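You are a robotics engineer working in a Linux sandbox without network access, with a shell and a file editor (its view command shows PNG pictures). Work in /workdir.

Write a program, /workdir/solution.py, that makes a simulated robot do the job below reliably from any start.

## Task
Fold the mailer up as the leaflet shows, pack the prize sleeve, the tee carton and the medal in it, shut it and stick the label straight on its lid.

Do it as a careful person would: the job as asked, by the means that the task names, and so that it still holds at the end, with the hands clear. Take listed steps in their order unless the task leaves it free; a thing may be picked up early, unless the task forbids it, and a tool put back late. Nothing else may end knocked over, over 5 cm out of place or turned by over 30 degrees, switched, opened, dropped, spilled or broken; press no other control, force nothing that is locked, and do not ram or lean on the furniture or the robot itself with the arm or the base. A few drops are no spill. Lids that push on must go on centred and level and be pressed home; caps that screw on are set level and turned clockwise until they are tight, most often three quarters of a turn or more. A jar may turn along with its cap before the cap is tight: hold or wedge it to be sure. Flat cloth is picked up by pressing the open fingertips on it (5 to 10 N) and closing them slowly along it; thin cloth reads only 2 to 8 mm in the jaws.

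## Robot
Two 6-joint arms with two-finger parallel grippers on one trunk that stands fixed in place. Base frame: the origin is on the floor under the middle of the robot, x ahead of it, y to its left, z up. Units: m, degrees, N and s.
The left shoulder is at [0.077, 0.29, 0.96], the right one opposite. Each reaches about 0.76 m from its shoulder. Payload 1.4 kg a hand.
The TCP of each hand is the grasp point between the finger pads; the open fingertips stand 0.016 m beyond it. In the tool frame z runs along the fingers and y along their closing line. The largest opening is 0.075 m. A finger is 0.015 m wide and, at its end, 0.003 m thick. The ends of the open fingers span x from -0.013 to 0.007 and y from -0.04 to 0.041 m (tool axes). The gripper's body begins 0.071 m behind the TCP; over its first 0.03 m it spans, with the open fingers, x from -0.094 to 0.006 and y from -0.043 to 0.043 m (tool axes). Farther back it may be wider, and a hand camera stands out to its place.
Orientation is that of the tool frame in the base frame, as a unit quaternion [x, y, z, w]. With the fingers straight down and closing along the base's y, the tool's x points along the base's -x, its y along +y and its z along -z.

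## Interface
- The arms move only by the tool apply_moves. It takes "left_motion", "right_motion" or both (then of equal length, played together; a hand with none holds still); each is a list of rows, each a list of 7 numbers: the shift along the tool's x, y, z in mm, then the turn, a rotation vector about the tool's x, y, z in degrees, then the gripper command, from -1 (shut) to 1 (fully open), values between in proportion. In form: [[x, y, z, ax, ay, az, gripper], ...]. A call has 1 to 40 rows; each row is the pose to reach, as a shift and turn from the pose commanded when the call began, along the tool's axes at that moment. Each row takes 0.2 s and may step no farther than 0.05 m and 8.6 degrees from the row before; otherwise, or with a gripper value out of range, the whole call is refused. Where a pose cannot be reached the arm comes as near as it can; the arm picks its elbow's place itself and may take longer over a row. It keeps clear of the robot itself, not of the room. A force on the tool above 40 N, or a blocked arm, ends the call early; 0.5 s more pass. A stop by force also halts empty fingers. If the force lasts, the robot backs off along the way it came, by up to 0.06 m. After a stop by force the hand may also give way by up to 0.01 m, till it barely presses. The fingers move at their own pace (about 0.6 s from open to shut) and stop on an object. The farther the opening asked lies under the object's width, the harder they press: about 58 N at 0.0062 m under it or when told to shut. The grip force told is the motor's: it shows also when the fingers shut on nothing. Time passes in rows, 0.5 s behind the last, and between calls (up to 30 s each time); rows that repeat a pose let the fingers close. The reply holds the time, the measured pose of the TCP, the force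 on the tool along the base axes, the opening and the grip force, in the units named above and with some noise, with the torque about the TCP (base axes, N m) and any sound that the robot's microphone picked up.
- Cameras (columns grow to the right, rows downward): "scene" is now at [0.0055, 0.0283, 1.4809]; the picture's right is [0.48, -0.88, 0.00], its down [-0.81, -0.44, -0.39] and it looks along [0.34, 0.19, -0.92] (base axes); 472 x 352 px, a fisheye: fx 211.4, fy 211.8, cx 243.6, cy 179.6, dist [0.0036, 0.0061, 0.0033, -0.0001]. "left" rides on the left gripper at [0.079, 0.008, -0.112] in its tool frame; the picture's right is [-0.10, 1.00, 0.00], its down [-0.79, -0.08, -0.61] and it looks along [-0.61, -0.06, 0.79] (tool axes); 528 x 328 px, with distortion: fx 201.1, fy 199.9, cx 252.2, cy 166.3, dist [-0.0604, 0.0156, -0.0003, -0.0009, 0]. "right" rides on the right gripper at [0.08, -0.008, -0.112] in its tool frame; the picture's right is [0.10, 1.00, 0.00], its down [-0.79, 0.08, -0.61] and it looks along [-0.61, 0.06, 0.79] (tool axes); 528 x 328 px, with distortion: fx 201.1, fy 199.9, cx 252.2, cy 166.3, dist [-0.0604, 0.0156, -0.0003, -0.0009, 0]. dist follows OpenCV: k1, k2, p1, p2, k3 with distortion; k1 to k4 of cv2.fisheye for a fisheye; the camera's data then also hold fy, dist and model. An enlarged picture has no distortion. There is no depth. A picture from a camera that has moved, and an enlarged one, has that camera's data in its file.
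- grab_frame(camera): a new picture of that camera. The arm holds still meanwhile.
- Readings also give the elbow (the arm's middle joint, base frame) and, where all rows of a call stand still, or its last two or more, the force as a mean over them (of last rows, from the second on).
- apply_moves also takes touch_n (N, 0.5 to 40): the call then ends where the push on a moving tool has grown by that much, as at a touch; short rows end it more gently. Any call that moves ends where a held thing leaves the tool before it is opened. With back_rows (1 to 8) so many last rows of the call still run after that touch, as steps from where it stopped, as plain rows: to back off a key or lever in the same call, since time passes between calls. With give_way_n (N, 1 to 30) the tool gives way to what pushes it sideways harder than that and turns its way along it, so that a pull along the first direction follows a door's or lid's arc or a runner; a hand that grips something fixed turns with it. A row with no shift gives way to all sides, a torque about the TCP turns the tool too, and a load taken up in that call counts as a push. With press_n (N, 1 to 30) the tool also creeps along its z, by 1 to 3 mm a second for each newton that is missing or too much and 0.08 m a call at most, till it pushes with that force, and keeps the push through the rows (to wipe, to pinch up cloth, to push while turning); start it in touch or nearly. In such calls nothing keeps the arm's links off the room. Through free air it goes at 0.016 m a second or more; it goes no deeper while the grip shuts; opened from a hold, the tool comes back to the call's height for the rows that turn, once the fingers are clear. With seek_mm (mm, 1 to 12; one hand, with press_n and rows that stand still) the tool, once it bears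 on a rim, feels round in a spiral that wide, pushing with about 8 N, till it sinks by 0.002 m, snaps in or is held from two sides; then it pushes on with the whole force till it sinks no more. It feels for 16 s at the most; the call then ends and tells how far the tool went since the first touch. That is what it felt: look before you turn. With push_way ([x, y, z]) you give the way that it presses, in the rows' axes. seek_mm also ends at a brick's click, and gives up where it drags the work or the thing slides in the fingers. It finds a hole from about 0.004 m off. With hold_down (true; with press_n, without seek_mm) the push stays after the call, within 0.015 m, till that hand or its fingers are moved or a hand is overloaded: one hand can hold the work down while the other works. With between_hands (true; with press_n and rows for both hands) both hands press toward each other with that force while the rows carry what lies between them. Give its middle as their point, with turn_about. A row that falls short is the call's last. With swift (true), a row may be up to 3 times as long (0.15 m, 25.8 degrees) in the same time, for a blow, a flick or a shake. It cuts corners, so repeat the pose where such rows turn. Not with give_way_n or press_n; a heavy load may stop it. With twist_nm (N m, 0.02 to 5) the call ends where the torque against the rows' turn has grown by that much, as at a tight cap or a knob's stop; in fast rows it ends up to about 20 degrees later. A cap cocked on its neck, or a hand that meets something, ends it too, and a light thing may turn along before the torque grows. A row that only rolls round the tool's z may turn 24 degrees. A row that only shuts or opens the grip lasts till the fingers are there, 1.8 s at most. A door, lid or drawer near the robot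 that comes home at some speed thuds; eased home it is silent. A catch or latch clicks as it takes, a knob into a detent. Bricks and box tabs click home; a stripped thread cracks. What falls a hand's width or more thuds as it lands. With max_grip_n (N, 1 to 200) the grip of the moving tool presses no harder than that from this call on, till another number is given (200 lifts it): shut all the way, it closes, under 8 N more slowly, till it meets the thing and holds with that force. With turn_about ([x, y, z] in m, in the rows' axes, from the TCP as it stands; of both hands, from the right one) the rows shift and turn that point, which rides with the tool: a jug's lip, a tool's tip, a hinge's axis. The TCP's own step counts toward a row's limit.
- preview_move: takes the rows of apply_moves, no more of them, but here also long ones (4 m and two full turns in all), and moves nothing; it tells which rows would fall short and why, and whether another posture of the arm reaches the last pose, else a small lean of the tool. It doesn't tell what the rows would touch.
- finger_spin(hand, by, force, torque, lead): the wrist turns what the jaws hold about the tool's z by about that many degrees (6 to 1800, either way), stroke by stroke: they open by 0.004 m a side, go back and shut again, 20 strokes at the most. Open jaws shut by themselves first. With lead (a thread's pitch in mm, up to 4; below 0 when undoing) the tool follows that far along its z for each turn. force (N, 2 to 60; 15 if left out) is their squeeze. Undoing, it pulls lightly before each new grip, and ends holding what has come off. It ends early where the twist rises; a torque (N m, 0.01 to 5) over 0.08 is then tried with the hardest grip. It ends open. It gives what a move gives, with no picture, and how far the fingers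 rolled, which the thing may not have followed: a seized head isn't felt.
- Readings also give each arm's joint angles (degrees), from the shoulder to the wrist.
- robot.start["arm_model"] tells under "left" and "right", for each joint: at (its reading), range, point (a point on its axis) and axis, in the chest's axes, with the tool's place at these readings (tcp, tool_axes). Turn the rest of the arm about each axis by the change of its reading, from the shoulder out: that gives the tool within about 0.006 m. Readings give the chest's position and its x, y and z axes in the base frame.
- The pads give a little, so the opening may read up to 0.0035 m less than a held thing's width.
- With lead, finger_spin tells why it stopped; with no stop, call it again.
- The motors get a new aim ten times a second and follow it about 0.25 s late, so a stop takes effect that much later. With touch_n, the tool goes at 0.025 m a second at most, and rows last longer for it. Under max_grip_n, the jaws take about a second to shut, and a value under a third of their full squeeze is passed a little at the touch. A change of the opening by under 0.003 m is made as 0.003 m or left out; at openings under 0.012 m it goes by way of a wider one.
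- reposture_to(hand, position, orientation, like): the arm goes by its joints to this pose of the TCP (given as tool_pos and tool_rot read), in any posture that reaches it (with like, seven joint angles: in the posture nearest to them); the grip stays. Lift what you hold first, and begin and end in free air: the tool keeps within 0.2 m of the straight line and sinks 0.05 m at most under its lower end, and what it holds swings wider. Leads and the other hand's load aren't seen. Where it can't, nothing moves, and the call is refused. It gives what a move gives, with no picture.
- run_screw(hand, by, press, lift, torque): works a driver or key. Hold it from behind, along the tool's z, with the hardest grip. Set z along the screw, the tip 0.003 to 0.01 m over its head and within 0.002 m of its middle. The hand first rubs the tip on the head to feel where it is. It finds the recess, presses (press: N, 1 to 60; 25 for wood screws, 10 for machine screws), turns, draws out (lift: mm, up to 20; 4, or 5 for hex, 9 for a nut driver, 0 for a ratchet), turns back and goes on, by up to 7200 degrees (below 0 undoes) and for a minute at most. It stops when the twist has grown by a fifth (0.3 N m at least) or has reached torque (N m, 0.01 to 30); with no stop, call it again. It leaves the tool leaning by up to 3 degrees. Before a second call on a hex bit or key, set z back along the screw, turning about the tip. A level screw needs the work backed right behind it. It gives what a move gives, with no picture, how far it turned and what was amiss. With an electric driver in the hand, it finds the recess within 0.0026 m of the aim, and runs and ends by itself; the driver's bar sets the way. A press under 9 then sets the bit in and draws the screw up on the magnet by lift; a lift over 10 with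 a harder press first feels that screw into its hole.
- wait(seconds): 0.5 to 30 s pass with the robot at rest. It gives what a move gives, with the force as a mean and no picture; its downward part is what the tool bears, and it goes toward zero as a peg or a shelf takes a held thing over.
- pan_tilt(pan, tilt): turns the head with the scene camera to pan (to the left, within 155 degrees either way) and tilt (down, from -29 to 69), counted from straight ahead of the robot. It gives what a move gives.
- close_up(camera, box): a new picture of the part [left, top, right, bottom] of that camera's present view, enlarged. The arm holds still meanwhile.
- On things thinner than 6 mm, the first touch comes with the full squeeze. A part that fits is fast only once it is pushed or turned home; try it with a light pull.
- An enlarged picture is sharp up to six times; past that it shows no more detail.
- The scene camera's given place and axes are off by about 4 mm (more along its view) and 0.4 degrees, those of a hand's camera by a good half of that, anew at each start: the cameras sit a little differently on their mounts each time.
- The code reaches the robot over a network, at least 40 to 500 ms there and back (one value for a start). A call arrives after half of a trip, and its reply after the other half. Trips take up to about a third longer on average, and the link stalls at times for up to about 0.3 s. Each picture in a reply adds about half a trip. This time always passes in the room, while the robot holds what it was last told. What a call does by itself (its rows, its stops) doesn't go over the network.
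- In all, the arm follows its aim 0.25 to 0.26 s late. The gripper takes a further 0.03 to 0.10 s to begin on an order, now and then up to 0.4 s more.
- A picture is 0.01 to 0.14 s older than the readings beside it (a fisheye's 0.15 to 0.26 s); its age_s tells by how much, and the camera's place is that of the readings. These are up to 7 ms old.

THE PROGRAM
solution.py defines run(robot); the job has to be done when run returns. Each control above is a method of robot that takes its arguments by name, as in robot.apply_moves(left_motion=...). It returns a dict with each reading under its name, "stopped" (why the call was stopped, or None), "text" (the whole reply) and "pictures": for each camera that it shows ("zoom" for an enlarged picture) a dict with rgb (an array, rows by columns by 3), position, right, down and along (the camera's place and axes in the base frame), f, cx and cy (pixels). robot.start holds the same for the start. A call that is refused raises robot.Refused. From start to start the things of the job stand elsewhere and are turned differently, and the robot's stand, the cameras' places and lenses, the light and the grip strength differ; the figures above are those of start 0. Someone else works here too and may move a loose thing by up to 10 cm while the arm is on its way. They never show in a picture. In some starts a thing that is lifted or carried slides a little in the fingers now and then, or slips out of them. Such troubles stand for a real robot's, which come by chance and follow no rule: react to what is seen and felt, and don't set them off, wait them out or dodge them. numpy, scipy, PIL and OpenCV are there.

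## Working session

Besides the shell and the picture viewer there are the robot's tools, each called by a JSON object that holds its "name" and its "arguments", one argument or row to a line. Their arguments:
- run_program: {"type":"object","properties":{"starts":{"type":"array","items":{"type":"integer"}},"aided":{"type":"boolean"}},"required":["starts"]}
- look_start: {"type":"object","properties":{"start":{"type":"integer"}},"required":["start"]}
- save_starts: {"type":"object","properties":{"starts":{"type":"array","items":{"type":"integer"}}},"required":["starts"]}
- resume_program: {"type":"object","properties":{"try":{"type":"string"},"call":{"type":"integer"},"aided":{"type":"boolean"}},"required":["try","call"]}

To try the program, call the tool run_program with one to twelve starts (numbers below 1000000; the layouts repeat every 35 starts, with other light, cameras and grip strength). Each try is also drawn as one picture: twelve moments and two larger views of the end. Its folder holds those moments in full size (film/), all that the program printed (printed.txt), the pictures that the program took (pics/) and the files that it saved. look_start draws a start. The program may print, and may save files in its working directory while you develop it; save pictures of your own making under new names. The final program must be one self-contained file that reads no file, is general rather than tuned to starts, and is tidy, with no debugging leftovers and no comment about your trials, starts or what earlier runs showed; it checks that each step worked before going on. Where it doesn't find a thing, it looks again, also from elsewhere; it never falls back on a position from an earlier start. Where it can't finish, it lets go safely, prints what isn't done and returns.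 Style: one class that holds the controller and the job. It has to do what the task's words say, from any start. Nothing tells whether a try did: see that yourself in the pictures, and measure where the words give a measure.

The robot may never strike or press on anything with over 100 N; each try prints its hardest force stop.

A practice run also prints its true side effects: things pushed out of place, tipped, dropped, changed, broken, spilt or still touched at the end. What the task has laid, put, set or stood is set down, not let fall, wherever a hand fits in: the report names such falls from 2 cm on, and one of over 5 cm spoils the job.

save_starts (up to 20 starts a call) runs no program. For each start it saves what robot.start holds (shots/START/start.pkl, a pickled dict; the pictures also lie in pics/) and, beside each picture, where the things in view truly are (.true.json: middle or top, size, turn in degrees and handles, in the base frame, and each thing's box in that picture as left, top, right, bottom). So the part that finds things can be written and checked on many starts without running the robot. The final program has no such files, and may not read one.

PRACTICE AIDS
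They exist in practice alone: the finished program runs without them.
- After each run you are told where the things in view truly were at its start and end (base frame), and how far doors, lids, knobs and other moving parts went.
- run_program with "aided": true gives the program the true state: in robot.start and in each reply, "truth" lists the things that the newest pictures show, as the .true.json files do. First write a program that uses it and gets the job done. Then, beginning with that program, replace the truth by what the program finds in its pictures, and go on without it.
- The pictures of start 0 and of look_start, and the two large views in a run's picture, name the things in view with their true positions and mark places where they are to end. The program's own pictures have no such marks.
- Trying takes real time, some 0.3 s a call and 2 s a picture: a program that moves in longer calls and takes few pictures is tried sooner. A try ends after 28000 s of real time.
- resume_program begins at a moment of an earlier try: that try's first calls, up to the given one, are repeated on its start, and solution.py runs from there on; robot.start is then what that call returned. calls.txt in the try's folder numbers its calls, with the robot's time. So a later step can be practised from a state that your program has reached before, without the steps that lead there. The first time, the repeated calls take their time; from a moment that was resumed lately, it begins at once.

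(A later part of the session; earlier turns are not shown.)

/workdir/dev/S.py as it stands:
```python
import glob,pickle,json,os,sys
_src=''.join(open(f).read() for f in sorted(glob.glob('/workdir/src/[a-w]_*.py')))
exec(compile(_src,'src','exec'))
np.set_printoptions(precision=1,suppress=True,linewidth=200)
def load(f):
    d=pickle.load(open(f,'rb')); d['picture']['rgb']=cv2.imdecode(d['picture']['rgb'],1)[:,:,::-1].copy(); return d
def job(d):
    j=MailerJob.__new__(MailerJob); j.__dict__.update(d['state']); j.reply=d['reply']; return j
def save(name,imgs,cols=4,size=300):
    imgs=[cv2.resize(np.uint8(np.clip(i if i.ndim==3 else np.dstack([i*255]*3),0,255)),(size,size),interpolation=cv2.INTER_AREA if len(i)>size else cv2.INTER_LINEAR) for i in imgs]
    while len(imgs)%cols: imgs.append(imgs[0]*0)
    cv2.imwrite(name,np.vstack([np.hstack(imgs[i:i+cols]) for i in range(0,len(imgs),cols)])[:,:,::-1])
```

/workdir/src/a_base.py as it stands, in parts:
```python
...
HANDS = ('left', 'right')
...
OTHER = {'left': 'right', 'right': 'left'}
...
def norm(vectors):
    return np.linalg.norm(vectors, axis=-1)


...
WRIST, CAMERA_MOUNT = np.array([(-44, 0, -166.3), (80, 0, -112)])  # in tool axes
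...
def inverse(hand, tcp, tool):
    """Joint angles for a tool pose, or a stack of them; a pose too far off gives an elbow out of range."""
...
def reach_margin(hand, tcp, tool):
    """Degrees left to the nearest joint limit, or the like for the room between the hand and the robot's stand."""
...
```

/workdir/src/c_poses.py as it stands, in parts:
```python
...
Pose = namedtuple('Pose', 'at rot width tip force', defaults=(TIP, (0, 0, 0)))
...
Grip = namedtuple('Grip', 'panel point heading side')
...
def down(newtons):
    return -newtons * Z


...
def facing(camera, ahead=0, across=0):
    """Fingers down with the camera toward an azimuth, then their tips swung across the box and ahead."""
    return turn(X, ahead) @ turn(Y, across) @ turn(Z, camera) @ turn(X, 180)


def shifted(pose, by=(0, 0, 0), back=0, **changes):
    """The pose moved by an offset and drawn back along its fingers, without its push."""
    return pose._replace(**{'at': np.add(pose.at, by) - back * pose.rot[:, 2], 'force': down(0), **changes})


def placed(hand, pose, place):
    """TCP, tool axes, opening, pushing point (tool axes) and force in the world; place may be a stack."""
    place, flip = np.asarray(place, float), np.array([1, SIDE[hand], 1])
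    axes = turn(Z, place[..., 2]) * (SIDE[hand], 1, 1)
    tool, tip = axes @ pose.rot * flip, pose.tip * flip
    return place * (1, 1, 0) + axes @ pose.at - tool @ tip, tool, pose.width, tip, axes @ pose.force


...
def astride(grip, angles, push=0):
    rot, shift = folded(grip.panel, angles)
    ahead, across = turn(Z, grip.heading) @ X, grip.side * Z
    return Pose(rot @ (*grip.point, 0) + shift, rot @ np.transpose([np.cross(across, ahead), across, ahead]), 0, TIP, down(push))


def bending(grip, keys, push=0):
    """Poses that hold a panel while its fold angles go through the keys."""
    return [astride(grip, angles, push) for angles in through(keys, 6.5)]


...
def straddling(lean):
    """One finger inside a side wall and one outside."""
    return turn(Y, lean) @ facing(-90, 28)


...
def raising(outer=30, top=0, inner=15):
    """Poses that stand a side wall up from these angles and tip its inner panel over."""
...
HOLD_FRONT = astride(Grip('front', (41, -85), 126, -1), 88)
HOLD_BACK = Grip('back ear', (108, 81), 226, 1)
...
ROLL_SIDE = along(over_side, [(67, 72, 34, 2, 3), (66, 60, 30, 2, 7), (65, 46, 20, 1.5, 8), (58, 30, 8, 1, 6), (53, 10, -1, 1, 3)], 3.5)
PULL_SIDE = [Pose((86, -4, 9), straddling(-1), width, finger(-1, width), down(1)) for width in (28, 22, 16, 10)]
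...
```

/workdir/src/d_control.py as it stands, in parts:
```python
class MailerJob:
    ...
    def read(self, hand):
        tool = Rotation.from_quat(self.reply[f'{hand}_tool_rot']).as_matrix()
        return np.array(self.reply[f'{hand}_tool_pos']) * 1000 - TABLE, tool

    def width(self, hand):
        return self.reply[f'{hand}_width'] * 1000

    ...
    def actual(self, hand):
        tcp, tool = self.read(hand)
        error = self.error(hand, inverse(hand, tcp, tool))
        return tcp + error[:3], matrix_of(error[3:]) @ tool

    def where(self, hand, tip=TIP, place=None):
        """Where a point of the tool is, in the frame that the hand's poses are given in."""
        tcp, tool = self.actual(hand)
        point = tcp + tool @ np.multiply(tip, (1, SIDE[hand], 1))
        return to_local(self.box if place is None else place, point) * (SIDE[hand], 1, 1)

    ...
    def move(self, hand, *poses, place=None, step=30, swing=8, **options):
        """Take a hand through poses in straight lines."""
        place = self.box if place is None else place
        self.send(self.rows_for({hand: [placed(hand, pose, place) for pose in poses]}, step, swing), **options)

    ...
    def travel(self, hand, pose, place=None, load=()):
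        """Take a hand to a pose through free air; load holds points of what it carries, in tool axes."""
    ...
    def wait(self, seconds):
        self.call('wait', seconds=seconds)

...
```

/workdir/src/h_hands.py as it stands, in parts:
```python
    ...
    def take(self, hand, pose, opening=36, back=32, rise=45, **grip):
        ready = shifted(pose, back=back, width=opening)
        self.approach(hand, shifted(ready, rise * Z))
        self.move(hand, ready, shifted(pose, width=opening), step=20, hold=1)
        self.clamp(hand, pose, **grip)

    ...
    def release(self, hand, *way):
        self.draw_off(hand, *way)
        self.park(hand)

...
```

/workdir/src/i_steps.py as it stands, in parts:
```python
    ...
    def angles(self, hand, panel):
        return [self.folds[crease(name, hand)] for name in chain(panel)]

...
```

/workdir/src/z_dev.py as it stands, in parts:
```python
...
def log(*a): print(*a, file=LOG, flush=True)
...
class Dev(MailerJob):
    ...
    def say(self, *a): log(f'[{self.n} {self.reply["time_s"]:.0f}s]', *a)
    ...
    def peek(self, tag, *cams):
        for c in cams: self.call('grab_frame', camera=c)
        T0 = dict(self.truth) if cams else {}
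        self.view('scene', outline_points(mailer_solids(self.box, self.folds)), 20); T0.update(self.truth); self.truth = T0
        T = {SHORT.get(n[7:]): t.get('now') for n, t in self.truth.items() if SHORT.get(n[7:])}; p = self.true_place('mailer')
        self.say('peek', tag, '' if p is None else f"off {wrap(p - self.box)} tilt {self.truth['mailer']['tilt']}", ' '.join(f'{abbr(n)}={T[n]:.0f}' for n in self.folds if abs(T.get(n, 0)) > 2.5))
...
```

```bash
cd /workdir && cat > src/x5.py <<'EOF'
RIDGE = Grip('top', (139, -15), 165, 1)
def _run(self):
    hand, holder = 'left', 'right'
    def pk(t):
        self.peek(t, holder, hand); self.say('   tip', self.where(hand), f'w {self.width(hand):.1f}', self.reply[hand + '_ft_force'], self.reply[hand + '_finger_force'], 'lag', self.actual(hand)[0] - self.aim[hand][0])
    self.take(hand, astride(RIDGE, (30, 4)), 36, 78, 25, newtons=25); pk('take')
    self.move(hand, *bending(RIDGE, [(30, 4), (18, 60)], 3), hold=2); pk('60')
    self.move(hand, *bending(RIDGE, [(18, 60), (12, 115)], 3), hold=2); pk('115')
    self.wait(3)
    self.move(hand, *bending(RIDGE, [(12, 115), (28, 66)], 0), hold=2)
    self.release(hand, 30, 75, 10); pk('released')
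    path = raising(28, 64, 12)
    self.travel(hand, shifted(path[0], (45, 0, 60)))
    self.move(hand, shifted(path[0], (35, 0, 10)), *path, step=20, hold=1); pk('raised')
    for poses in (ROLL_SIDE[:10], ROLL_SIDE[10:]):
        self.move(hand, *poses, step=10, swing=3, hold=1); pk('roll')
    self.move(hand, *PULL_SIDE, hold=2, max_grip_n=45); pk('pull')
    self.move(hand, Pose((80, -4, 9), straddling(-1), 0), hold=5, max_grip_n=20); pk('clamp')
Dev.run = _run
EOF
dev/mk from=084_61:362 x=x5.py && cat > /tmp/t.py <<'EOF'
exec(open('/workdir/dev/S.py').read())
RIDGE = Grip('top', (139, -15), 165, 1)
d=load(sorted(glob.glob('/workdir/runs/084_start61/p_036[0-2].pkl'))[-1]); j=job(d); print(j.box, j.stations)
for hand in HANDS:
  for a in [(30,4),(18,60),(12,115),(12,125),(90,0)]:
    p=placed(hand,astride(RIDGE,a),j.box); h=placed(OTHER[hand],HOLD_FRONT,j.box); h2=placed(OTHER[hand],astride(HOLD_BACK,(88,82)),j.box)
    print(hand,a,inverse(hand,*p[:2]),reach_margin(hand,*p[:2]).round(1),norm(p[0]+p[1]@WRIST-h[0]-h[1]@WRIST).round(),norm(p[0]+p[1]@WRIST-h2[0]-h2[1]@WRIST).round())
EOF
python3 /tmp/t.py
```

```text
[436.9   1.  -84.3] {'front': array([405., 160., -42.]), 'ear': array([405., 160., -42.]), 'back': array([435., 100., -84.]), 'left ears': array([435., 100., -84.]), 'right ears': array([435.,   0., -84.]), 'left side': array([435.,   0., -84.]), 'right side': array([390.,  20., -84.]), 'packing': array([390.,  20., -84.]), 'left wing': array([390.,  20., -84.]), 'right wing': array([390.,  20., -84.]), 'lid': array([390.,  20., -84.])}
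left (30, 4) [  2.7  38.8 131.1 -24.5  41.   32.5] 30.9 408.0 392.0
left (18, 60) [ 20.3  31.2 116.4  13.7  86.1  28.2] 37.2 291.0 277.0
left (12, 115) [ 37.7  59.2  73.4  62.7 126.9  43.4] 25.3 152.0 138.0
left (12, 125) [ 39.9  69.9  58.2  78.  132.8  49.3] 10.0 140.0 125.0
left (90, 0) [32.  35.5 96.1 36.4 99.1 36.7] 43.2 202.0 192.0
right (30, 4) [  2.   45.5 111.5   2.1  35.3  15.3] 33.3 408.0 392.0
right (18, 60) [ 18.3  36.6 106.5  19.4  82.   15.4] 47.6 291.0 277.0
right (12, 115) [ 37.1  57.1  77.1  51.9 129.1  28.6] 36.1 152.0 138.0
right (12, 125) [ 39.6  65.7  65.8  63.8 136.9  34.1] 24.2 140.0 125.0
right (90, 0) [30.6 37.7 92.5 36.1 96.3 24.2] 48.3 202.0 192.0
```

```bash
cd /workdir && sed -i 's/(12, 115)/(7, 108)/g' src/x5.py && dev/mk from=084_61:362 x=x5.py
```

```text
(no output)
```

{"name": "resume_program", "arguments": {
  "try": "084_start61",
  "call": 362,
  "aided": true
}}

```text
start 61: the program ran to its end; ended at 900 s after 44 calls; force stops 0; side effects: pz box is still touched; pz box right back ear is still touched; pz box left side is still touched; pz box left inner is still touched; picture: runs/088_start61/film.png
truly, at the start (base frame, m): mailer middle [0.493, 0.099, 0.741], turned 55.0 degrees; prize sleeve middle [0.476, 0.328, 0.761], turned -128.0 degrees; mailer inside top [0.489, 0.102, 0.743], turned 55.0 degrees; tee carton middle [0.322, 0.353, 0.749], turned -156.0 degrees; medal middle [0.46, -0.233, 0.749], turned 72.0 degrees; label middle [0.595, -0.072, 0.804], turned -79.0 degrees; mailer lid middle [0.367, 0.188, 0.741], turned to -0.0 degrees (shut 90.0, open 0.0); mailer right lid wing middle [0.421, 0.264, 0.741], turned to 0.0 degrees (shut 90.0, open 0.0); mailer tuck flap middle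 [0.309, 0.23, 0.741], turned to -0.0 degrees (shut 90.0, open 0.0); mailer left inner wall middle [0.391, -0.043, 0.741], turned to -0.0 degrees (shut 90.0, open 0.0); mailer left wall top middle [0.409, -0.018, 0.741], turned to -0.0 degrees (shut 90.0, open 0.0); mailer back wall middle [0.429, 0.144, 0.741], turned to -0.0 degrees (shut 90.0, open 0.0); mailer right back ear middle [0.489, 0.226, 0.741], turned to 0.0 degrees (shut 90.0, open 0.0); mailer left outer wall middle [0.428, 0.008, 0.741], turned to -0.0 degrees (shut 90.0, open 0.0); mailer left lid wing middle [0.314, 0.113, 0.741], turned to 0.0 degrees (shut 90.0, open 0.0); mailer left back ear middle [0.372, 0.061, 0.741], turned to 0.0 degrees (shut 90.0, open 0.0)
truly, at the end (base frame, m): mailer middle [0.439, -0.007, 0.742], turned -85.0 degrees; prize sleeve middle [0.562, 0.462, 0.761], turned -150.0 degrees; mailer inside top [0.443, -0.007, 0.743], turned -85.0 degrees; medal middle [0.452, -0.337, 0.749], turned 60.0 degrees; label middle [0.595, -0.072, 0.804], turned -79.0 degrees; mailer left front ear middle [0.403, 0.07, 0.77], turned to 89.7 degrees (shut 90.0, open 0.0); mailer left outer wall middle [0.432, 0.076, 0.771], turned to 90.2 degrees (shut 90.0, open 0.0); mailer left inner wall middle [0.432, 0.069, 0.774], turned to 114.9 degrees (shut 90.0, open 0.0); mailer right back ear middle [0.474, -0.087, 0.768], turned to 82.2 degrees (shut 90.0, open 0.0); mailer left wall top middle [0.432, 0.072, 0.8], turned to 65.0 degrees (shut 90.0, open 0.0); mailer right front ear middle [0.418, -0.091, 0.77], turned to 84.9 degrees (shut 90.0, open 0.0); mailer right outer wall middle [0.45, -0.119, 0.742], turned to 0.9 degrees (shut 90.0, open 0.0); mailer right lid wing middle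 [0.495, -0.095, 0.846], turned to 0.7 degrees (shut 90.0, open 0.0); mailer right wall top middle [0.453, -0.15, 0.742], turned to -0.1 degrees (shut 90.0, open 0.0); mailer front wall middle [0.389, -0.012, 0.77], turned to 86.8 degrees (shut 90.0, open 0.0); mailer back wall middle [0.488, -0.003, 0.77], turned to 91.6 degrees (shut 90.0, open 0.0)
truly, parts that move: mailer lid turns from 90 (shut) to 0 (open) degrees: -0 at the start, -1.5 to -0 on the way, -1.5 at the end; mailer right lid wing turns from 90 (shut) to 0 (open) degrees: 0 at the start, 0 to 0.7 on the way, 0.7 at the end; mailer tuck flap turns from 90 (shut) to 0 (open) degrees: -0 at the start, -0 to 0.3 on the way, 0.3 at the end; mailer left inner wall turns from 90 (shut) to 0 (open) degrees: -0 at the start, -0 to 117.1 on the way, 114.9 at the end; mailer left wall top turns from 90 (shut) to 0 (open) degrees: -0 at the start, -0 to 84.8 on the way, 65 at the end; mailer back wall turns from 90 (shut) to 0 (open) degrees: -0 at the start, -0 to 91.8 on the way, 91.6 at the end; mailer right back ear turns from 90 (shut) to 0 (open) degrees: 0 at the start, 0 to 84.8 on the way, 82.2 at the end; mailer left outer wall turns from 90 (shut) to 0 (open) degrees: -0 at the start, -0 to 90.2 on the way, 90.2 at the end
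```

```bash
cd /workdir && cat > dev/pk <<'EOF'
#!/bin/bash
grep -E "peek|tip|heard|!|FAILED|Error" /workdir/runs/$1*/log.txt -h | sed -E 's/\[([0-9]+) [0-9]+s\]/\1/; s/ (F|B|L|T|[LR]fe|[LR]be|[LR]w)=[-0-9]+//g; s/ +/ /g' | cut -c1-120 | awk '/peek/{printf "\n%s",$0;next}{sub(/^[0-9]+ /," | ");printf "%s",$0}END{print ""}'
EOF
chmod +x dev/pk; dev/pk 088; ls runs/088_start61/pics | tr '\n' ' '
```

```text
369 peek take off [-0.9 2. -0.7] tilt 0 Lo=27 Lt=6 | tip [133.1 -14.3 29.7] w 2.4 [-0.2, 0.0, 0.8] 25.5 lag [0.5 1.6 0.5]
373 peek 60 off [-0.9 2. -0.7] tilt 0 Lo=15 Lt=64 | tip [137.5 -14.3 17.3] w 2.8 [-0.8, 0.7, 2.6] 27.4 lag [ 0.7 0.4 -0.4] | ! move the left forearm leant on something, up to 23 N
377 peek 115 off [ 19.1 -21. -7.7] tilt 6 Lo=10 Ro=6 Lt=62 Li=23 | tip [112.5 16.7 35.5] w 5.9 [-1.1, 3.1, 5.4] 22.4 lag [ 33.7 -21.5 29.4] | ! wait the left forearm leant on something, up to 21 N | ! move the left forearm leant on something, up to 22 N
384 peek released off [ 5.1 -14. -0.7] tilt 0 | tip [ 467.9 -167.8 219.5] w 74.9 [1.1, 0.7, -0.7] 0.0 lag [-1.1 0.1 -0.5]
389 peek raised off [ 5.1 -14. -0.7] tilt 0 Lo=82 Lt=71 Li=21 | tip [79.3 -4.6 55.2] w 37.4 [0.7, 0.7, 4.0] 0.9 lag [-0.6 1.4 -0.6]
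393 peek roll off [ 5.1 -14. -0.7] tilt 0 Lo=78 Lt=85 Li=26 | tip [71.3 -3.5 53.8] w 24.8 [-3.7, 3.9, 13.8] 0.8 lag [ 1.1 -5. 12. ]
397 peek roll off [ 5.1 -14. -0.7] tilt 0 Lo=89 Lt=43 Li=116 | tip [57.6 -2.1 9.9] w 34.7 [0.5, -1.4, 0.8] 1.0 lag [ 3. -11.4 -0.4] | ! move stopped in row 6 (left hand): the held thing left the tool; the commanded pose is now the measured one
402 peek pull off [ 3.1 -9. -0.7] tilt 0 Lo=90 Lt=65 Li=115 | tip [70.3 -3.8 7.2] w 10.1 [1.5, -3.3, 0.1] 1.6 lag [ 1.2 -10. -1.8]
406 peek clamp off [ 2.1 -8. -0.7] tilt 0 Lo=90 Lt=65 Li=115 | tip [70.3 -3.9 7.8] w 8.8 [-0.6, -0.4, 0.0] 26.7 lag [ 1. -9.1 -1.2]
414_zoom.json 414_zoom.png 416_zoom.json 416_zoom.png 419_right.json 419_right.png 420_left.json 420_left.png 421_zoom.json 421_zoom.png 423_right.json 423_right.png 424_left.json 424_left.png 425_zoom.json 425_zoom.png 427_right.json 427_right.png 428_left.json 428_left.png 429_zoom.json 429_zoom.png 434_right.json 434_right.png 435_left.json 435_left.png 436_zoom.json 436_zoom.png 439_right.json 439_right.png 440_left.json 440_left.png 441_zoom.json 441_zoom.png 443_right.json 443_right.png 444_left.json 444_left.png 445_zoom.json 445_zoom.png 448_right.json 448_right.png 449_left.json 449_left.png 450_zoom.json 450_zoom.png 453_right.json 453_right.png 454_left.json 454_left.png 455_zoom.json 455_zoom.png 457_right.json 457_right.png 458_left.json 458_left.png 459_zoom.json 459_zoom.png 
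```

```bash
cd /workdir && python3 -c "
import cv2,numpy as np
d='runs/088_start61/pics/'
ims=[cv2.imread(d+n+'.png') for n in ['427_right','428_left','429_zoom','448_right','449_left','450_zoom','457_right','458_left','459_zoom']]
ims=[cv2.resize(i,(528,328)) for i in ims]
cv2.imwrite('/tmp/m.png',np.vstack([np.hstack(ims[i:i+3]) for i in (0,3,6)]))"
```

```text
(no output)
```

View /tmp/m.png

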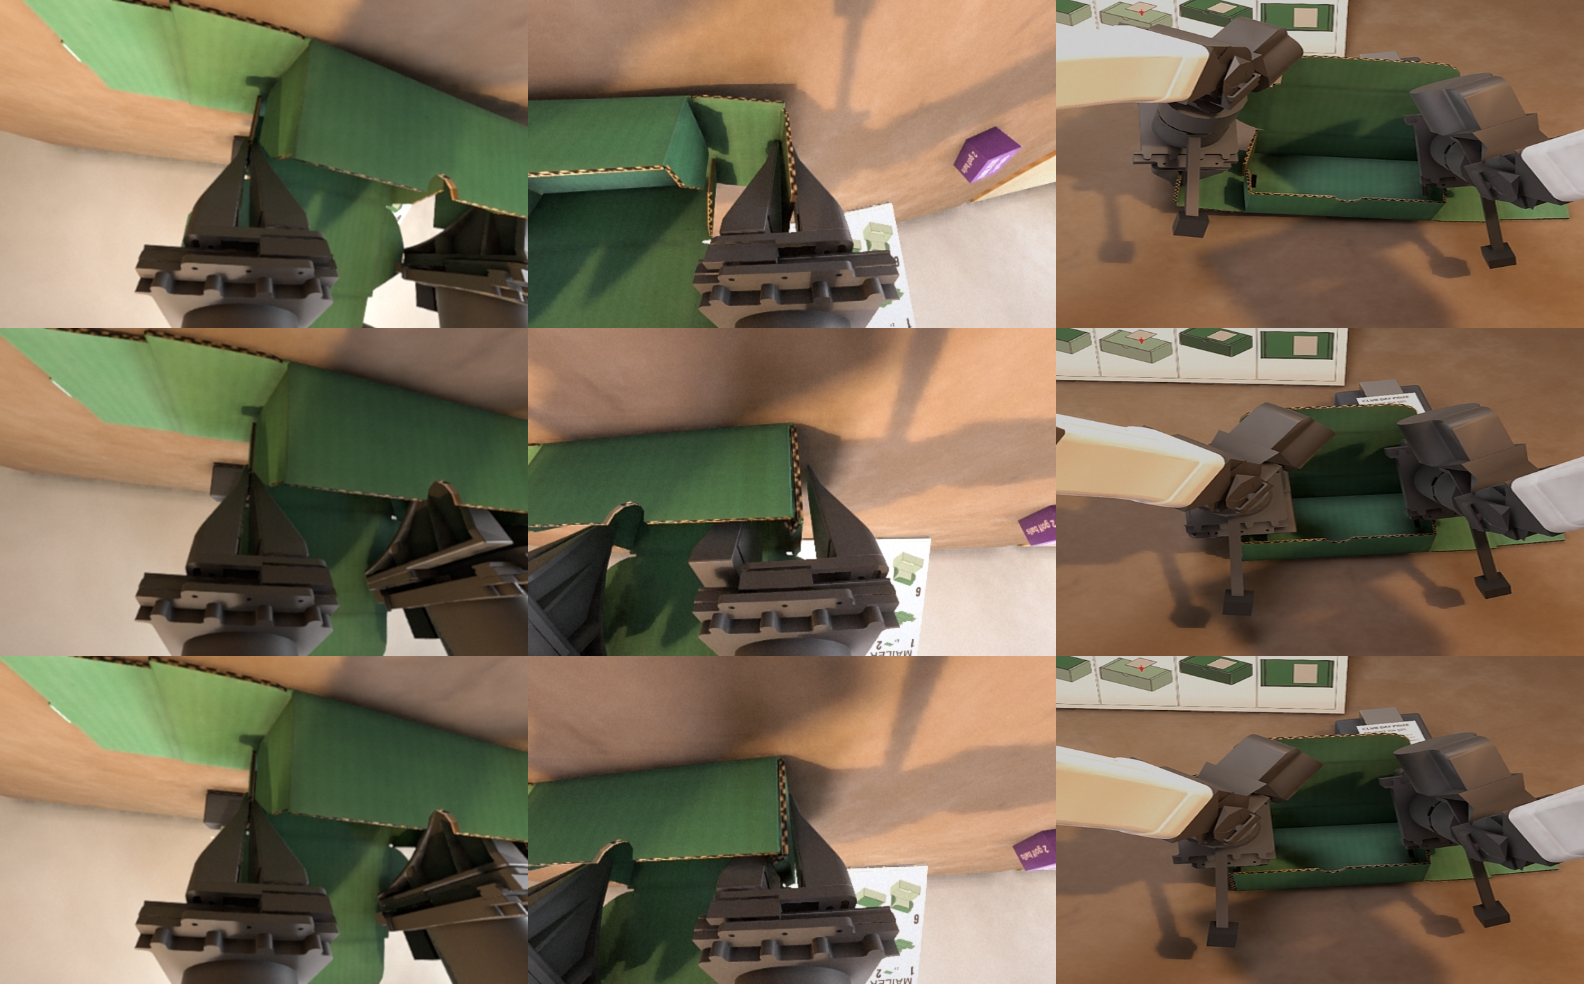

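```bash
cd /workdir && cat > /tmp/t.py <<'EOF'
import glob,pickle,re,os
for r in sorted(glob.glob('/workdir/runs/0[678]*_start*')):
    if not os.path.exists(r+'/log.txt'): continue
    L=open(r+'/log.txt').read().split('\n')
    clicks=[int(l.split()[0][1:]) for l in L if 'click' in l]
    out=[]
    for f in sorted(glob.glob(r+'/p_*.pkl')):
        try: d=pickle.load(open(f,'rb'))
        except Exception: continue
        if d.get('stack','').endswith('fold_side>approach>check_place>view'):
            n=int(f[-8:-4]); T={k[7:]:v.get('now') for k,v in d['truth'].items() if k.startswith('mailer ')}
            h='left' if d['state']['index']==8 else 'right'
            g=lambda k: '%.1f'%T[k] if T.get(k) is not None else '?'
            c=[x-n for x in clicks if 0<x-n<13]
            if float(g(h+' outer wall').replace('?','0'))<40: out.append(f"{n}{h[0]} F{g('front wall')} B{g('back wall')} L{g('lid')} e{g(h+' front ear')}/{g(h+' back ear')} w{g(h+' lid wing')} click{c}")
    if out: print(r[-11:],' | '.join(out))
EOF
python3 /tmp/t.py
```

```text
Traceback (most recent call last):
  File "/tmp/t.py", line 5, in <module>
    clicks=[int(l.split()[0][1:]) for l in L if 'click' in l]
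            ~~~^^^^^^^^^^^^^^^^^^
ValueError: invalid literal for int() with base 10: ''
```

```bash
cd /workdir && sed -i "s/clicks=.*/clicks=[int(re.search(r'\\\\d+',l)[0]) for l in L if 'click' in l]/" /tmp/t.py && python3 /tmp/t.py
```

```text
Traceback (most recent call last):
  File "/tmp/t.py", line 5, in <module>
    clicks=[int(re.search(r'\d+',l)[0]) for l in L if 'click' in l]
                ~~~~~~~~~~~~~~~~~~~^^^
TypeError: 'NoneType' object is not subscriptable
```

```bash
cd /workdir && sed -i "s/if 'click' in l\]/if 'click' in l and l[0]=='[']/" /tmp/t.py && python3 /tmp/t.py
```

```text
/074_start0 341l F88.2 B88.9 L-0.7 e?/? w? click[8] | 392r F88.5 B88.7 L? e?/? w? click[] | 410r F88.5 B88.6 L-0.8 e?/? w? click[] | 430r F88.8 B89.1 L-0.6 e?/? w? click[]
074_start12 290l F88.0 B89.1 L-0.7 e?/? w? click[] | 335l F88.1 B88.6 L-0.7 e?/? w? click[] | 362l F88.0 B88.9 L-0.7 e?/? w? click[]
074_start17 298l F87.2 B88.1 L-0.7 e?/? w? click[] | 327l F87.9 B88.4 L-0.1 e?/? w? click[] | 355l F87.9 B89.5 L-0.1 e?/? w? click[]
074_start19 309l F86.7 B89.5 L-0.8 e?/? w? click[8] | 349r F88.2 B88.7 L-1.3 e?/? w? click[4]
/074_start3 318l F87.6 B87.8 L-0.4 e?/? w? click[] | 369r F87.1 B81.9 L? e?/? w? click[] | 388r F87.9 B81.4 L-0.3 e?/? w? click[]
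/074_start5 306l F87.8 B88.2 L-0.6 e?/? w? click[] | 342l F87.7 B88.3 L-1.0 e?/? w? click[]
/074_start7 288l F87.6 B88.4 L-0.6 e?/? w? click[4] | 328r F88.5 B88.7 L-0.9 e?/? w? click[5]
084_start35 393l F87.7 B89.2 L-0.7 e?/? w? click[]
084_start38 306l F87.6 B88.1 L-1.0 e?/? w? click[9] | 358r F88.0 B88.4 L? e?/? w? click[] | 381r F88.7 B88.8 L? e?/? w? click[] | 406r F89.9 B90.2 L? e?/? w? click[] | 430r F88.8 B90.2 L? e?/? w? click[]
084_start45 383l F87.9 B88.8 L0.1 e?/? w? click[4] | 435r F87.8 B88.7 L? e?/? w? click[] | 453r F89.0 B88.7 L-0.7 e?/? w? click[] | 471r F89.1 B88.7 L-0.7 e?/? w? click[] | 489r F88.9 B88.8 L-0.8 e?/? w? click[]
084_start52 328l F86.8 B88.0 L-0.3 e?/? w? click[9] | 385r F88.0 B88.8 L-0.5 e84.7/? w? click[10]
084_start56 353l F87.0 B87.1 L-0.1 e?/? w? click[] | 385l F86.4 B87.4 L1.4 e?/? w? click[]
084_start61 364l F87.5 B89.2 L-1.0 e?/? w? click[] | 394l F87.0 B89.6 L-0.8 e?/? w? click[]
084_start63 322l F87.8 B88.7 L-0.7 e?/? w? click[]
084_start68 304l F87.1 B89.2 L-0.6 e?/? w? click[9] | 346r F89.3 B88.5 L-1.5 e?/? w? click[7]
```

```bash
cd /workdir && for r in 085 087 088; do grep peek runs/${r}_*/log.txt | sed -E 's/\[([0-9]+) [0-9]+s\] peek//; s/off \[[^]]*\] tilt [0-9]+//; s/ (Rfe|Rbe)=[-0-9]+//g; s/ +/ /g' | tr '\n' '|'; echo; echo; done; ls dev/olddef notes* *.md 2>/dev/null
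```

```text
 raise Lo=90 Lt=18 Li=44 Lfe=90 Lbe=90 Lw=-3| roll5 Lo=83 Lt=18 Li=111 Lfe=88 Lbe=89| roll10 Lo=90 Lt=18 Li=137 Lfe=90 Lbe=90| roll15 Lo=90 Lt=18 Li=137 Lfe=90 Lbe=90| roll99 F=87 Lo=89 Lt=14 Li=134 Lfe=89 Lbe=89| pull16 Lo=90 Lt=43 Li=127 Lfe=90 Lbe=90| pull10 Lo=90 Lt=55 Li=122 Lfe=90 Lbe=90| clamp Lo=90 Lt=59 Li=121 Lfe=90 Lbe=90| released F=87 B=90 Lo=90 Lt=60 Li=120 Lfe=90 Lbe=90 Lw=-3| latch F=87 B=90 Lo=90 Lt=62 Li=118 Lfe=90 Lbe=90 Lw=-3|

 roll F=87 Lo=90 Lt=14 Li=138 Lfe=90 Lbe=90| clamp F=87 Lo=90 Lt=55 Li=122 Lfe=90| push10 F=87 Lo=90 Lt=59 Li=121 Lfe=90| push16 F=87 Lo=90 Lt=59 Li=120 Lfe=90| push22 F=87 Lo=90 Lt=60 Li=120 Lfe=90| push28 F=87 Lo=90 Lt=60 Li=119 Lfe=90| wait F=87 Lo=90 Lt=60 Li=119 Lfe=90| lean F=87 Lo=90 Lt=63 Li=117 Lfe=90|

 take Lo=27 Lt=6 Lfe=84 Lbe=81| 60 Lo=15 Lt=64 Lfe=84 Lbe=81| 115 Lo=10 Ro=6 Lt=62 Li=23 Lfe=84 Lbe=81| released F=87 B=92| raised Lo=82 Lt=71 Li=21 Lfe=88 Lbe=89| roll Lo=78 Lt=85 Li=26 Lfe=88 Lbe=89 Lw=-4| roll F=87 Lo=89 Lt=43 Li=116 Lfe=89| pull F=87 Lo=90 Lt=65 Li=115 Lfe=90| clamp F=87 Lo=90 Lt=65 Li=115 Lfe=90|

dev/olddef
```

```bash
cd /workdir && python3 - <<'EOF'
s=open('src/x5.py').read()
s=s.replace("(18, 60)], 3), hold=2); pk('60')","(15, 75)], 2), hold=2); pk('75')").replace("    self.move(hand, *bending(RIDGE, [(18, 60), (7, 108)], 3), hold=2); pk('115')\n    self.wait(3)\n","").replace("[(7, 108), (28, 66)]","[(15, 75), (28, 42)]").replace("raising(28, 64, 12)","raising(28, 40, 12)").replace("self.peek(t, holder, hand)","self.peek(t, hand)")
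open('src/x5.py','w').write(s)
EOF
dev/mk from=084_61:362 x=x5.py
```

```text
(no output)
```

{"name": "resume_program", "arguments": {
  "try": "084_start61",
  "call": 362,
  "aided": true
}}

```text
start 61: the program ran to its end; ended at 891 s after 32 calls; force stops 0; side effects: pz box is still touched; pz box right back ear is still touched; pz box left side is still touched; pz box left inner is still touched; picture: runs/089_start61/film.png
truly, at the start (base frame, m): mailer middle [0.493, 0.099, 0.741], turned 55.0 degrees; prize sleeve middle [0.476, 0.328, 0.761], turned -128.0 degrees; mailer inside top [0.489, 0.102, 0.743], turned 55.0 degrees; tee carton middle [0.322, 0.353, 0.749], turned -156.0 degrees; medal middle [0.46, -0.233, 0.749], turned 72.0 degrees; label middle [0.595, -0.072, 0.804], turned -79.0 degrees; mailer lid middle [0.367, 0.188, 0.741], turned to -0.0 degrees (shut 90.0, open 0.0); mailer right lid wing middle [0.421, 0.264, 0.741], turned to 0.0 degrees (shut 90.0, open 0.0); mailer tuck flap middle [0.309, 0.23, 0.741], turned to -0.0 degrees (shut 90.0, open 0.0); mailer left inner wall middle [0.391, -0.043, 0.741], turned to -0.0 degrees (shut 90.0, open 0.0); mailer left wall top middle [0.409, -0.018, 0.741], turned to -0.0 degrees (shut 90.0, open 0.0); mailer back wall middle [0.429, 0.144, 0.741], turned to -0.0 degrees (shut 90.0, open 0.0); mailer right back ear middle [0.489, 0.226, 0.741], turned to 0.0 degrees (shut 90.0, open 0.0); mailer left outer wall middle [0.428, 0.008, 0.741], turned to -0.0 degrees (shut 90.0, open 0.0); mailer left lid wing middle [0.314, 0.113, 0.741], turned to 0.0 degrees (shut 90.0, open 0.0); mailer left back ear middle [0.372, 0.061, 0.741], turned to 0.0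 degrees (shut 90.0, open 0.0)
truly, at the end (base frame, m): mailer middle [0.439, 0.003, 0.742], turned -88.0 degrees; prize sleeve middle [0.562, 0.462, 0.761], turned -150.0 degrees; mailer inside top [0.443, 0.003, 0.743], turned -88.0 degrees; medal middle [0.452, -0.337, 0.749], turned 60.0 degrees; label middle [0.595, -0.072, 0.804], turned -79.0 degrees; mailer left front ear middle [0.405, 0.082, 0.771], turned to 89.8 degrees (shut 90.0, open 0.0); mailer right back ear middle [0.471, -0.08, 0.768], turned to 77.9 degrees (shut 90.0, open 0.0); mailer left outer wall middle [0.436, 0.086, 0.77], turned to 90.4 degrees (shut 90.0, open 0.0); mailer left inner wall middle [0.436, 0.08, 0.773], turned to 110.5 degrees (shut 90.0, open 0.0); mailer right front ear middle [0.412, -0.08, 0.771], turned to 84.9 degrees (shut 90.0, open 0.0); mailer left wall top middle [0.436, 0.083, 0.8], turned to 69.6 degrees (shut 90.0, open 0.0); mailer right outer wall middle [0.444, -0.109, 0.742], turned to 0.9 degrees (shut 90.0, open 0.0); mailer right lid wing middle [0.491, -0.087, 0.846], turned to 0.7 degrees (shut 90.0, open 0.0); mailer right wall top middle [0.445, -0.141, 0.742], turned to -0.1 degrees (shut 90.0, open 0.0); mailer front wall middle [0.387, 0.001, 0.77], turned to 84.1 degrees (shut 90.0, open 0.0); mailer back wall middle [0.488, 0.005, 0.77], turned to 90.7 degrees (shut 90.0, open 0.0)
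truly, parts that move: mailer lid turns from 90 (shut) to 0 (open) degrees: -0 at the start, -1.1 to -0 on the way, -1.1 at the end; mailer right lid wing turns from 90 (shut) to 0 (open) degrees: 0 at the start, 0 to 0.7 on the way, 0.7 at the end; mailer tuck flap turns from 90 (shut) to 0 (open) degrees: -0 at the start, -0 to -0 on the way, 0 at the end; mailer left inner wall turns from 90 (shut) to 0 (open) degrees: -0 at the start, -0 to 110.5 on the way, 110.5 at the end; mailer left wall top turns from 90 (shut) to 0 (open) degrees: -0 at the start, -0.4 to 79.6 on the way, 69.6 at the end; mailer back wall turns from 90 (shut) to 0 (open) degrees: -0 at the start, -0 to 90.7 on the way, 90.7 at the end; mailer right back ear turns from 90 (shut) to 0 (open) degrees: 0 at the start, 0 to 81.8 on the way, 77.9 at the end; mailer left outer wall turns from 90 (shut) to 0 (open) degrees: -0 at the start, -0 to 90.4 on the way, 90.4 at the end
```

```bash
cd /workdir && dev/pk 089
```

```text
368 peek take off [-0.9 2. -0.7] tilt 0 Lo=26 Lt=6 | tip [133.5 -13.1 29. ] w 2.4 [0.1, -0.6, 1.4] 26.0 lag [ 1.6 2. -0.1]
371 peek 75 off [ 1.1 2. -1.7] tilt 0 Lo=14 Lt=66 Li=7 | tip [137.8 -10.6 18.4] w 3.2 [-1.7, 3.3, 4.5] 29.6 lag [4.4 0.3 3.6]
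376 peek released off [-0.9 1. -0.7] tilt 0 | tip [ 467. -168.6 220. ] w 74.9 [0.4, -0.2, 0.1] 0.0 lag [-1.9 -0.9 0. ]
380 peek raised off [-2.9 -1. 0.3] tilt 0 Lo=82 Lt=58 Li=24 | tip [82.1 -5.7 62.1] w 36.0 [-0.3, -0.9, 3.7] 0.3 lag [-1.6 -0.8 -2.2] | ! move stopped in row 11 (left hand): the held thing left the tool; the commanded pose is now the measured one
384 peek roll off [-1.9 1. -0.7] tilt 0 Lo=88 Lt=79 Li=84 | tip [ 79.1 -18.7 27.6] w 25.2 [2.6, -2.9, 1.7] 1.2 lag [-14. 0.5 -13.5]
387 peek roll off [-0.9 2. -1.7] tilt 0 Lo=89 Lt=80 Li=84 | tip [ 76.3 -19.7 6.5] w 34.3 [-2.1, 1.6, 4.1] 0.0 lag [-15.4 4.5 -3.4] | ! move stopped in row 6 (left hand): the held thing left the tool; the commanded pose is now the measured one
391 peek pull off [ 2.1 2. -2.7] tilt 0 Lo=90 Lt=70 Li=110 | tip [ 81.9 -12.3 6.7] w 9.5 [-0.3, -0.5, 0.1] 3.5 lag [-8. 0.1 -2. ]
394 peek clamp off [ 2.1 2. -3.7] tilt 0 Lo=90 Lt=70 Li=110 | tip [ 81.3 -11.8 7.3] w 8.8 [-1.1, 0.4, 0.8] 33.4 lag [-7.4 0.6 -1.5]
```

```bash
cd /workdir && cat > src/x5.py <<'EOF'
def on_ridge(ahead, y, up, push):
    return Pose((80, y, 60 + up), facing(-90, ahead), 10, (6, 0, -71), down(push))
def _run(self):
    hand, holder = 'left', 'right'
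    def pk(t):
        self.peek(t, holder, hand); self.say('   tip', self.where(hand), 'palm', self.where(hand, (6, 0, -71)), f'w {self.width(hand):.1f}', self.reply[hand + '_ft_force'], self.reply[hand + '_wrist_torque'])
    path = raising(*self.angles(hand, 'inner'))
    self.travel(hand, shifted(path[0], (45, 0, 60)))
    self.move(hand, shifted(path[0], (35, 0, 10)), *path, step=20, hold=1)
    for poses in (ROLL_SIDE[:10], ROLL_SIDE[10:]):
        self.move(hand, *poses, step=10, swing=3, hold=1)
    self.move(hand, *PULL_SIDE, hold=2, max_grip_n=45); pk('pull')
    self.move(hand, on_ridge(46, -34, 8, 0), step=8, swing=3, hold=2); pk('lean')
    for f in (5, 10, 16, 22):
        self.move(hand, on_ridge(46, -34, 0, f), step=8, swing=3, hold=2); pk(f'push{f}')
    for a in (50, 53):
        self.move(hand, on_ridge(a, -34, 0, 20), step=8, swing=2, hold=2); pk(f'lean{a}')
Dev.run = _run
EOF
dev/mk from=084_61:362 x=x5.py; cat > /tmp/t.py <<'EOF'
exec(open('/workdir/dev/S.py').read())
for box in [(437,1,-84),(390,20,-84),(420,20,-84),(405,100,-90)]:
  for hand in HANDS:
    p=placed(hand,Pose((80,-34,60),facing(-90,50),10,(6,0,-71)),box); print(box,hand,inverse(hand,*p[:2]),reach_margin(hand,*p[:2]).round(1))
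EOF
python3 /tmp/t.py
```

```text
(437, 1, -84) left [ 37.7  38.6 121.8 -21.2 121.9  31.5] 40.2
(437, 1, -84) right [ 34.5  39.6 121.7 -27.6 111.4  19.2] 40.3
(390, 20, -84) left [ 40.1  32.8 134.3 -26.6 123.5  33.8] 27.7
(390, 20, -84) right [ 41.4  36.4 128.  -28.6 116.3  24.5] 33.3
(420, 20, -84) left [ 36.9  35.6 128.6 -25.3 121.4  30.9] 33.4
(420, 20, -84) right [ 38.4  39.2 122.1 -26.5 114.2  22.2] 39.9
(405, 100, -90) left [ 24.   30.8 143.1 -41.3 108.1  15.9] 18.9
(405, 100, -90) right [ 49.8  44.9 107.3  -9.8 125.8  37.3] 35.3
```

{"name": "resume_program", "arguments": {
  "try": "084_start61",
  "call": 362,
  "aided": true
}}

```text
start 61: the program crashed; ended at 878 s after 27 calls; force stops 1, the hardest at 41 N; side effects: pz box is still touched; pz box right back ear is still touched; pz box left side is still touched; pz box left inner is still touched; pz box lid is still touched; picture: runs/090_start61/film.png
truly, at the start (base frame, m): mailer middle [0.493, 0.099, 0.741], turned 55.0 degrees; prize sleeve middle [0.476, 0.328, 0.761], turned -128.0 degrees; mailer inside top [0.489, 0.102, 0.743], turned 55.0 degrees; tee carton middle [0.322, 0.353, 0.749], turned -156.0 degrees; medal middle [0.46, -0.233, 0.749], turned 72.0 degrees; label middle [0.595, -0.072, 0.804], turned -79.0 degrees; mailer lid middle [0.367, 0.188, 0.741], turned to -0.0 degrees (shut 90.0, open 0.0); mailer right lid wing middle [0.421, 0.264, 0.741], turned to 0.0 degrees (shut 90.0, open 0.0); mailer tuck flap middle [0.309, 0.23, 0.741], turned to -0.0 degrees (shut 90.0, open 0.0); mailer left inner wall middle [0.391, -0.043, 0.741], turned to -0.0 degrees (shut 90.0, open 0.0); mailer left wall top middle [0.409, -0.018, 0.741], turned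 to -0.0 degrees (shut 90.0, open 0.0); mailer back wall middle [0.429, 0.144, 0.741], turned to -0.0 degrees (shut 90.0, open 0.0); mailer right back ear middle [0.489, 0.226, 0.741], turned to 0.0 degrees (shut 90.0, open 0.0); mailer left outer wall middle [0.428, 0.008, 0.741], turned to -0.0 degrees (shut 90.0, open 0.0); mailer left lid wing middle [0.314, 0.113, 0.741], turned to 0.0 degrees (shut 90.0, open 0.0); mailer left back ear middle [0.372, 0.061, 0.741], turned to 0.0 degrees (shut 90.0, open 0.0)
truly, at the end (base frame, m): mailer middle [0.457, 0.001, 0.751], turned -88.0 degrees; prize sleeve middle [0.562, 0.462, 0.761], turned -150.0 degrees; mailer inside top [0.46, 0.001, 0.754], turned -88.0 degrees; medal middle [0.452, -0.337, 0.749], turned 60.0 degrees; label middle [0.595, -0.072, 0.804], turned -79.0 degrees; mailer left front ear middle [0.419, 0.08, 0.774], turned to 89.9 degrees (shut 90.0, open 0.0); mailer right back ear middle [0.481, -0.082, 0.784], turned to 78.1 degrees (shut 90.0, open 0.0); mailer left outer wall middle [0.449, 0.084, 0.779], turned to 90.4 degrees (shut 90.0, open 0.0); mailer left inner wall middle [0.448, 0.078, 0.783], turned to 120.4 degrees (shut 90.0, open 0.0); mailer right front ear middle [0.423, -0.081, 0.774], turned to 84.9 degrees (shut 90.0, open 0.0); mailer left wall top middle [0.443, 0.081, 0.809], turned to 59.1 degrees (shut 90.0, open 0.0); mailer left back ear middle [0.476, 0.082, 0.783], turned to 89.8 degrees (shut 90.0, open 0.0); mailer right outer wall middle [0.46, -0.111, 0.752], turned to 0.6 degrees (shut 90.0, open 0.0); mailer right lid wing middle [0.489, -0.09, 0.864], turned to 0.7 degrees (shut 90.0, open 0.0); mailer right wall top middle [0.461, -0.142, 0.752], turned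 to -0.1 degrees (shut 90.0, open 0.0); mailer front wall middle [0.401, 0.0, 0.769], turned to 84.4 degrees (shut 90.0, open 0.0)
truly, parts that move: mailer lid turns from 90 (shut) to 0 (open) degrees: -0 at the start, -1 to -0 on the way, -1 at the end; mailer right lid wing turns from 90 (shut) to 0 (open) degrees: 0 at the start, 0 to 0.7 on the way, 0.7 at the end; mailer tuck flap turns from 90 (shut) to 0 (open) degrees: -0 at the start, -0 to -0 on the way, 0 at the end; mailer left inner wall turns from 90 (shut) to 0 (open) degrees: -0 at the start, -0 to 137.7 on the way, 120.4 at the end; mailer left wall top turns from 90 (shut) to 0 (open) degrees: -0 at the start, -0 to 59.1 on the way, 59.1 at the end; mailer back wall turns from 90 (shut) to 0 (open) degrees: -0 at the start, -0 to 89.1 on the way, 89.1 at the end; mailer right back ear turns from 90 (shut) to 0 (open) degrees: 0 at the start, 0 to 81 on the way, 78.1 at the end; mailer left outer wall turns from 90 (shut) to 0 (open) degrees: -0 at the start, -0 to 90.6 on the way, 90.4 at the end
Traceback (most recent call last):
  File "solution.py", line 1788, in run
    j.run()
    ~~~~~^^
  File "solution.py", line 1778, in _run
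    self.move(hand, on_ridge(46, -34, 0, f), step=8, swing=3, hold=2); pk(f'push{f}')
    ~~~~~~~~~^^^^^^^^^^^^^^^^^^^^^^^^^^^^^^^^^^^^^^^^^^^^^^^^^^^^^^^^
  File "solution.py", line 827, in move
    self.send(self.rows_for({hand: [placed(hand, pose, place) for pose in poses]}, step, swing), **options)
    ~~~~~~~~~^^^^^^^^^^^^^^^^^^^^^^^^^^^^^^^^^^^^^^^^^^^^^^^^^^^^^^^^^^^^^^^^^^^^^^^^^^^^^^^^^^^^^^^^^^^^^^
  File "solution.py", line 819, in send
    raise RuntimeError(f'a move was cut short ({stop or "out of reach"})')
RuntimeError: a move was cut short (stopped in row 3 (left hand): the force on the tool passed its limit at 41 N (the readings are from after the stop); the commanded pose is now the measured one)
```

```bash
cd /workdir && dev/pk 090
```

```text
 | ! move stopped in row 11 (left hand): the held thing left the tool; the commanded pose is now the measured one
371 peek pull off [ 1.1 3. -2.7] tilt 0 Lo=90 Lt=56 Li=123 | tip [ 81.9 -12. 6.6] palm [ 80.6 -55.6 82.2] w 9.8 [-1.0, 2.3, 7.7] [-0.4, 0.18, -0.15] | ! move stopped in row 1 (left hand): the held thing left the tool; the commanded pose is now the measured one
376 peek lean off [17.1 2. -3.7] tilt 12 Lo=90 Ro=3 Lt=58 Li=122 | tip [81.2 5.4 11.9] palm [ 83.5 -53.6 76.1] w 8.4 [-5.8, 3.1, 16.0] [-0.13, 2.15, 0.1]
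380 peek push5 off [17.1 2. -3.7] tilt 12 Lo=90 Ro=3 Lt=58 Li=121 | tip [80.9 5.6 10.1] palm [ 83.4 -53.7 74. ] w 8.0 [-10.6, 3.8, 28.9] [-0.5, 2.26, -0.1]
384 peek push10 off [18.1 2. -3.7] tilt 11 Lo=90 Ro=3 Lt=59 Li=121 | tip [81.7 4.4 6.2] palm [ 83.9 -54.7 70.3] w 8.0 [-10.4, 5.4, 31.6] [-0.65, 2.02, -0.26]
388 peek push16 off [18.1 2. -4.7] tilt 11 Lo=90 Ro=3 Lt=59 Li=120 | tip [82.1 3.7 3.6] palm [ 84.2 -55.2 67.9] w 8.4 [-9.5, 4.6, 34.5] [-0.66, 1.97, -0.28] | ! move stopped in row 3 (left hand): the force on the tool passed its limit at 41 N (the readings are from after the
```

```bash
cd /workdir && ls runs/090_start61/pics/*.png | xargs -n1 basename | tr '\n' ' '; cut -c1-150 runs/090_start61/moves.txt | head -12; python3 -c "
import cv2,numpy as np,glob
f=sorted(glob.glob('runs/090_start61/pics/*.png'))
g=sorted(glob.glob('runs/090_start61/film/*'));print(g[-3:])
ims=[cv2.imread(n) for n in f[3:6]]
ims=[cv2.resize(i,(int(i.shape[1]*400/i.shape[0]),400)) for i in ims]
cv2.imwrite('/tmp/m.png',np.hstack(ims))"
```

```text
414_zoom.png 421_right.png 422_left.png 423_zoom.png 426_right.png 427_left.png 428_zoom.png 430_right.png 431_left.png 432_zoom.png 434_right.png 435_left.png 436_zoom.png 438_right.png 439_left.png 440_zoom.png 363 travel l tip [230.4  -4.   88.2] lag [-0.1  1.  -0.2] w 35.3 F [-0. -0.  1.] r tip [86.4 22.6 34.1] lag [ 1.3 -1.5  0.8] w 2.1 F [ 1.  1. 10.]
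364 move l tip [77.9 -3.5 68.6] lag [ 1.  -4.6  3.8] w 35.7 F [-2.  1.  6.] r tip [86.6 22.6 34. ] lag [ 1.3 -1.7  0.7] w 2.1 F [1. 1. 8.]
365 move l tip [ 72.5 -13.5  32.3] lag [-8.5 -5.1 -9.1] w 26.6 F [-1. -0.  1.] r tip [84.9 28.5 38.5] lag [6.8 0.5 4.9] w 2.1 F [ 2.  2. -0.]
366 move l tip [ 77.1 -15.8  29.6] lag [-11.1  -1.  -11.7] w 24.1 F [ 2. -3.  1.] r tip [86.9 21.9 33.5] lag [ 0.7 -2.1  0.2] w 2.1 F [ 2.  0. 10.]
367 move l tip [ 70.6 -14.2   6. ] lag [-9.7 -0.3 -4. ] w 34.3 F [-3.  3.  4.] r tip [86.8 21.8 33.4] lag [ 0.5 -2.   0. ] w 2.1 F [ 3.  1. 11.]
368 move l tip [ 81.9 -12.    6.6] lag [-7.6  0.1 -2. ] w 9.8 F [-1.  2.  8.] r tip [87.5 21.7 33.3] lag [ 0.5 -2.6 -0. ] w 2.1 F [1. 2. 7.]
372 move l tip [ 80.7 -12.    7.8] lag [-40.1  -3.4  -0.9] w 8.4 F [-1.  0.  1.] r tip [85.9 26.1 36.7] lag [ 4.5 -0.7  3.1] w 2.1 F [ 2. -1.  1.]
373 move l tip [81.2  5.4 11.9] lag [-25.8  -0.9   1.4] w 8.4 F [-6.  3. 16.] r tip [90. 27. 45.] lag [ 5.5 -4.1 11.2] w 2.1 F [-4. -2. 16.]
377 move l tip [80.9  5.6 10.1] lag [-25.7  -1.2   7.5] w 8.0 F [-11.   4.  29.] r tip [90.5 27.3 44.9] lag [ 5.8 -4.6 11.1] w 2.1 F [-3. -2. 16.]
381 move l tip [81.7  4.4  6.2] lag [-27.   -0.6   3.7] w 8.0 F [-10.   5.  32.] r tip [90.9 27.3 44.8] lag [ 5.8 -4.9 10.9] w 2.1 F [-2. -2. 15.]
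385 move l tip [82.1  3.7  3.6] lag [-27.6  -0.3   1.1] w 8.4 F [-10.   5.  34.] r tip [91.  27.5 44.5] lag [ 6.  -5.  10.6] w 2.1 F [-2. -2. 16.]
389 move l tip [77.9  7.5 12.6] lag [-23.7  -3.9   9.9] w 8.0 F [-0.  1.  2.] r tip [90.1 32.4 48.5] lag [10.4 -3.6 14.4] w 2.1 F [ 1.  0. -1.]
['runs/090_start61/film/09_878s.png', 'runs/090_start61/film/10_878s.png', 'runs/090_start61/film/11_878s.png']
```

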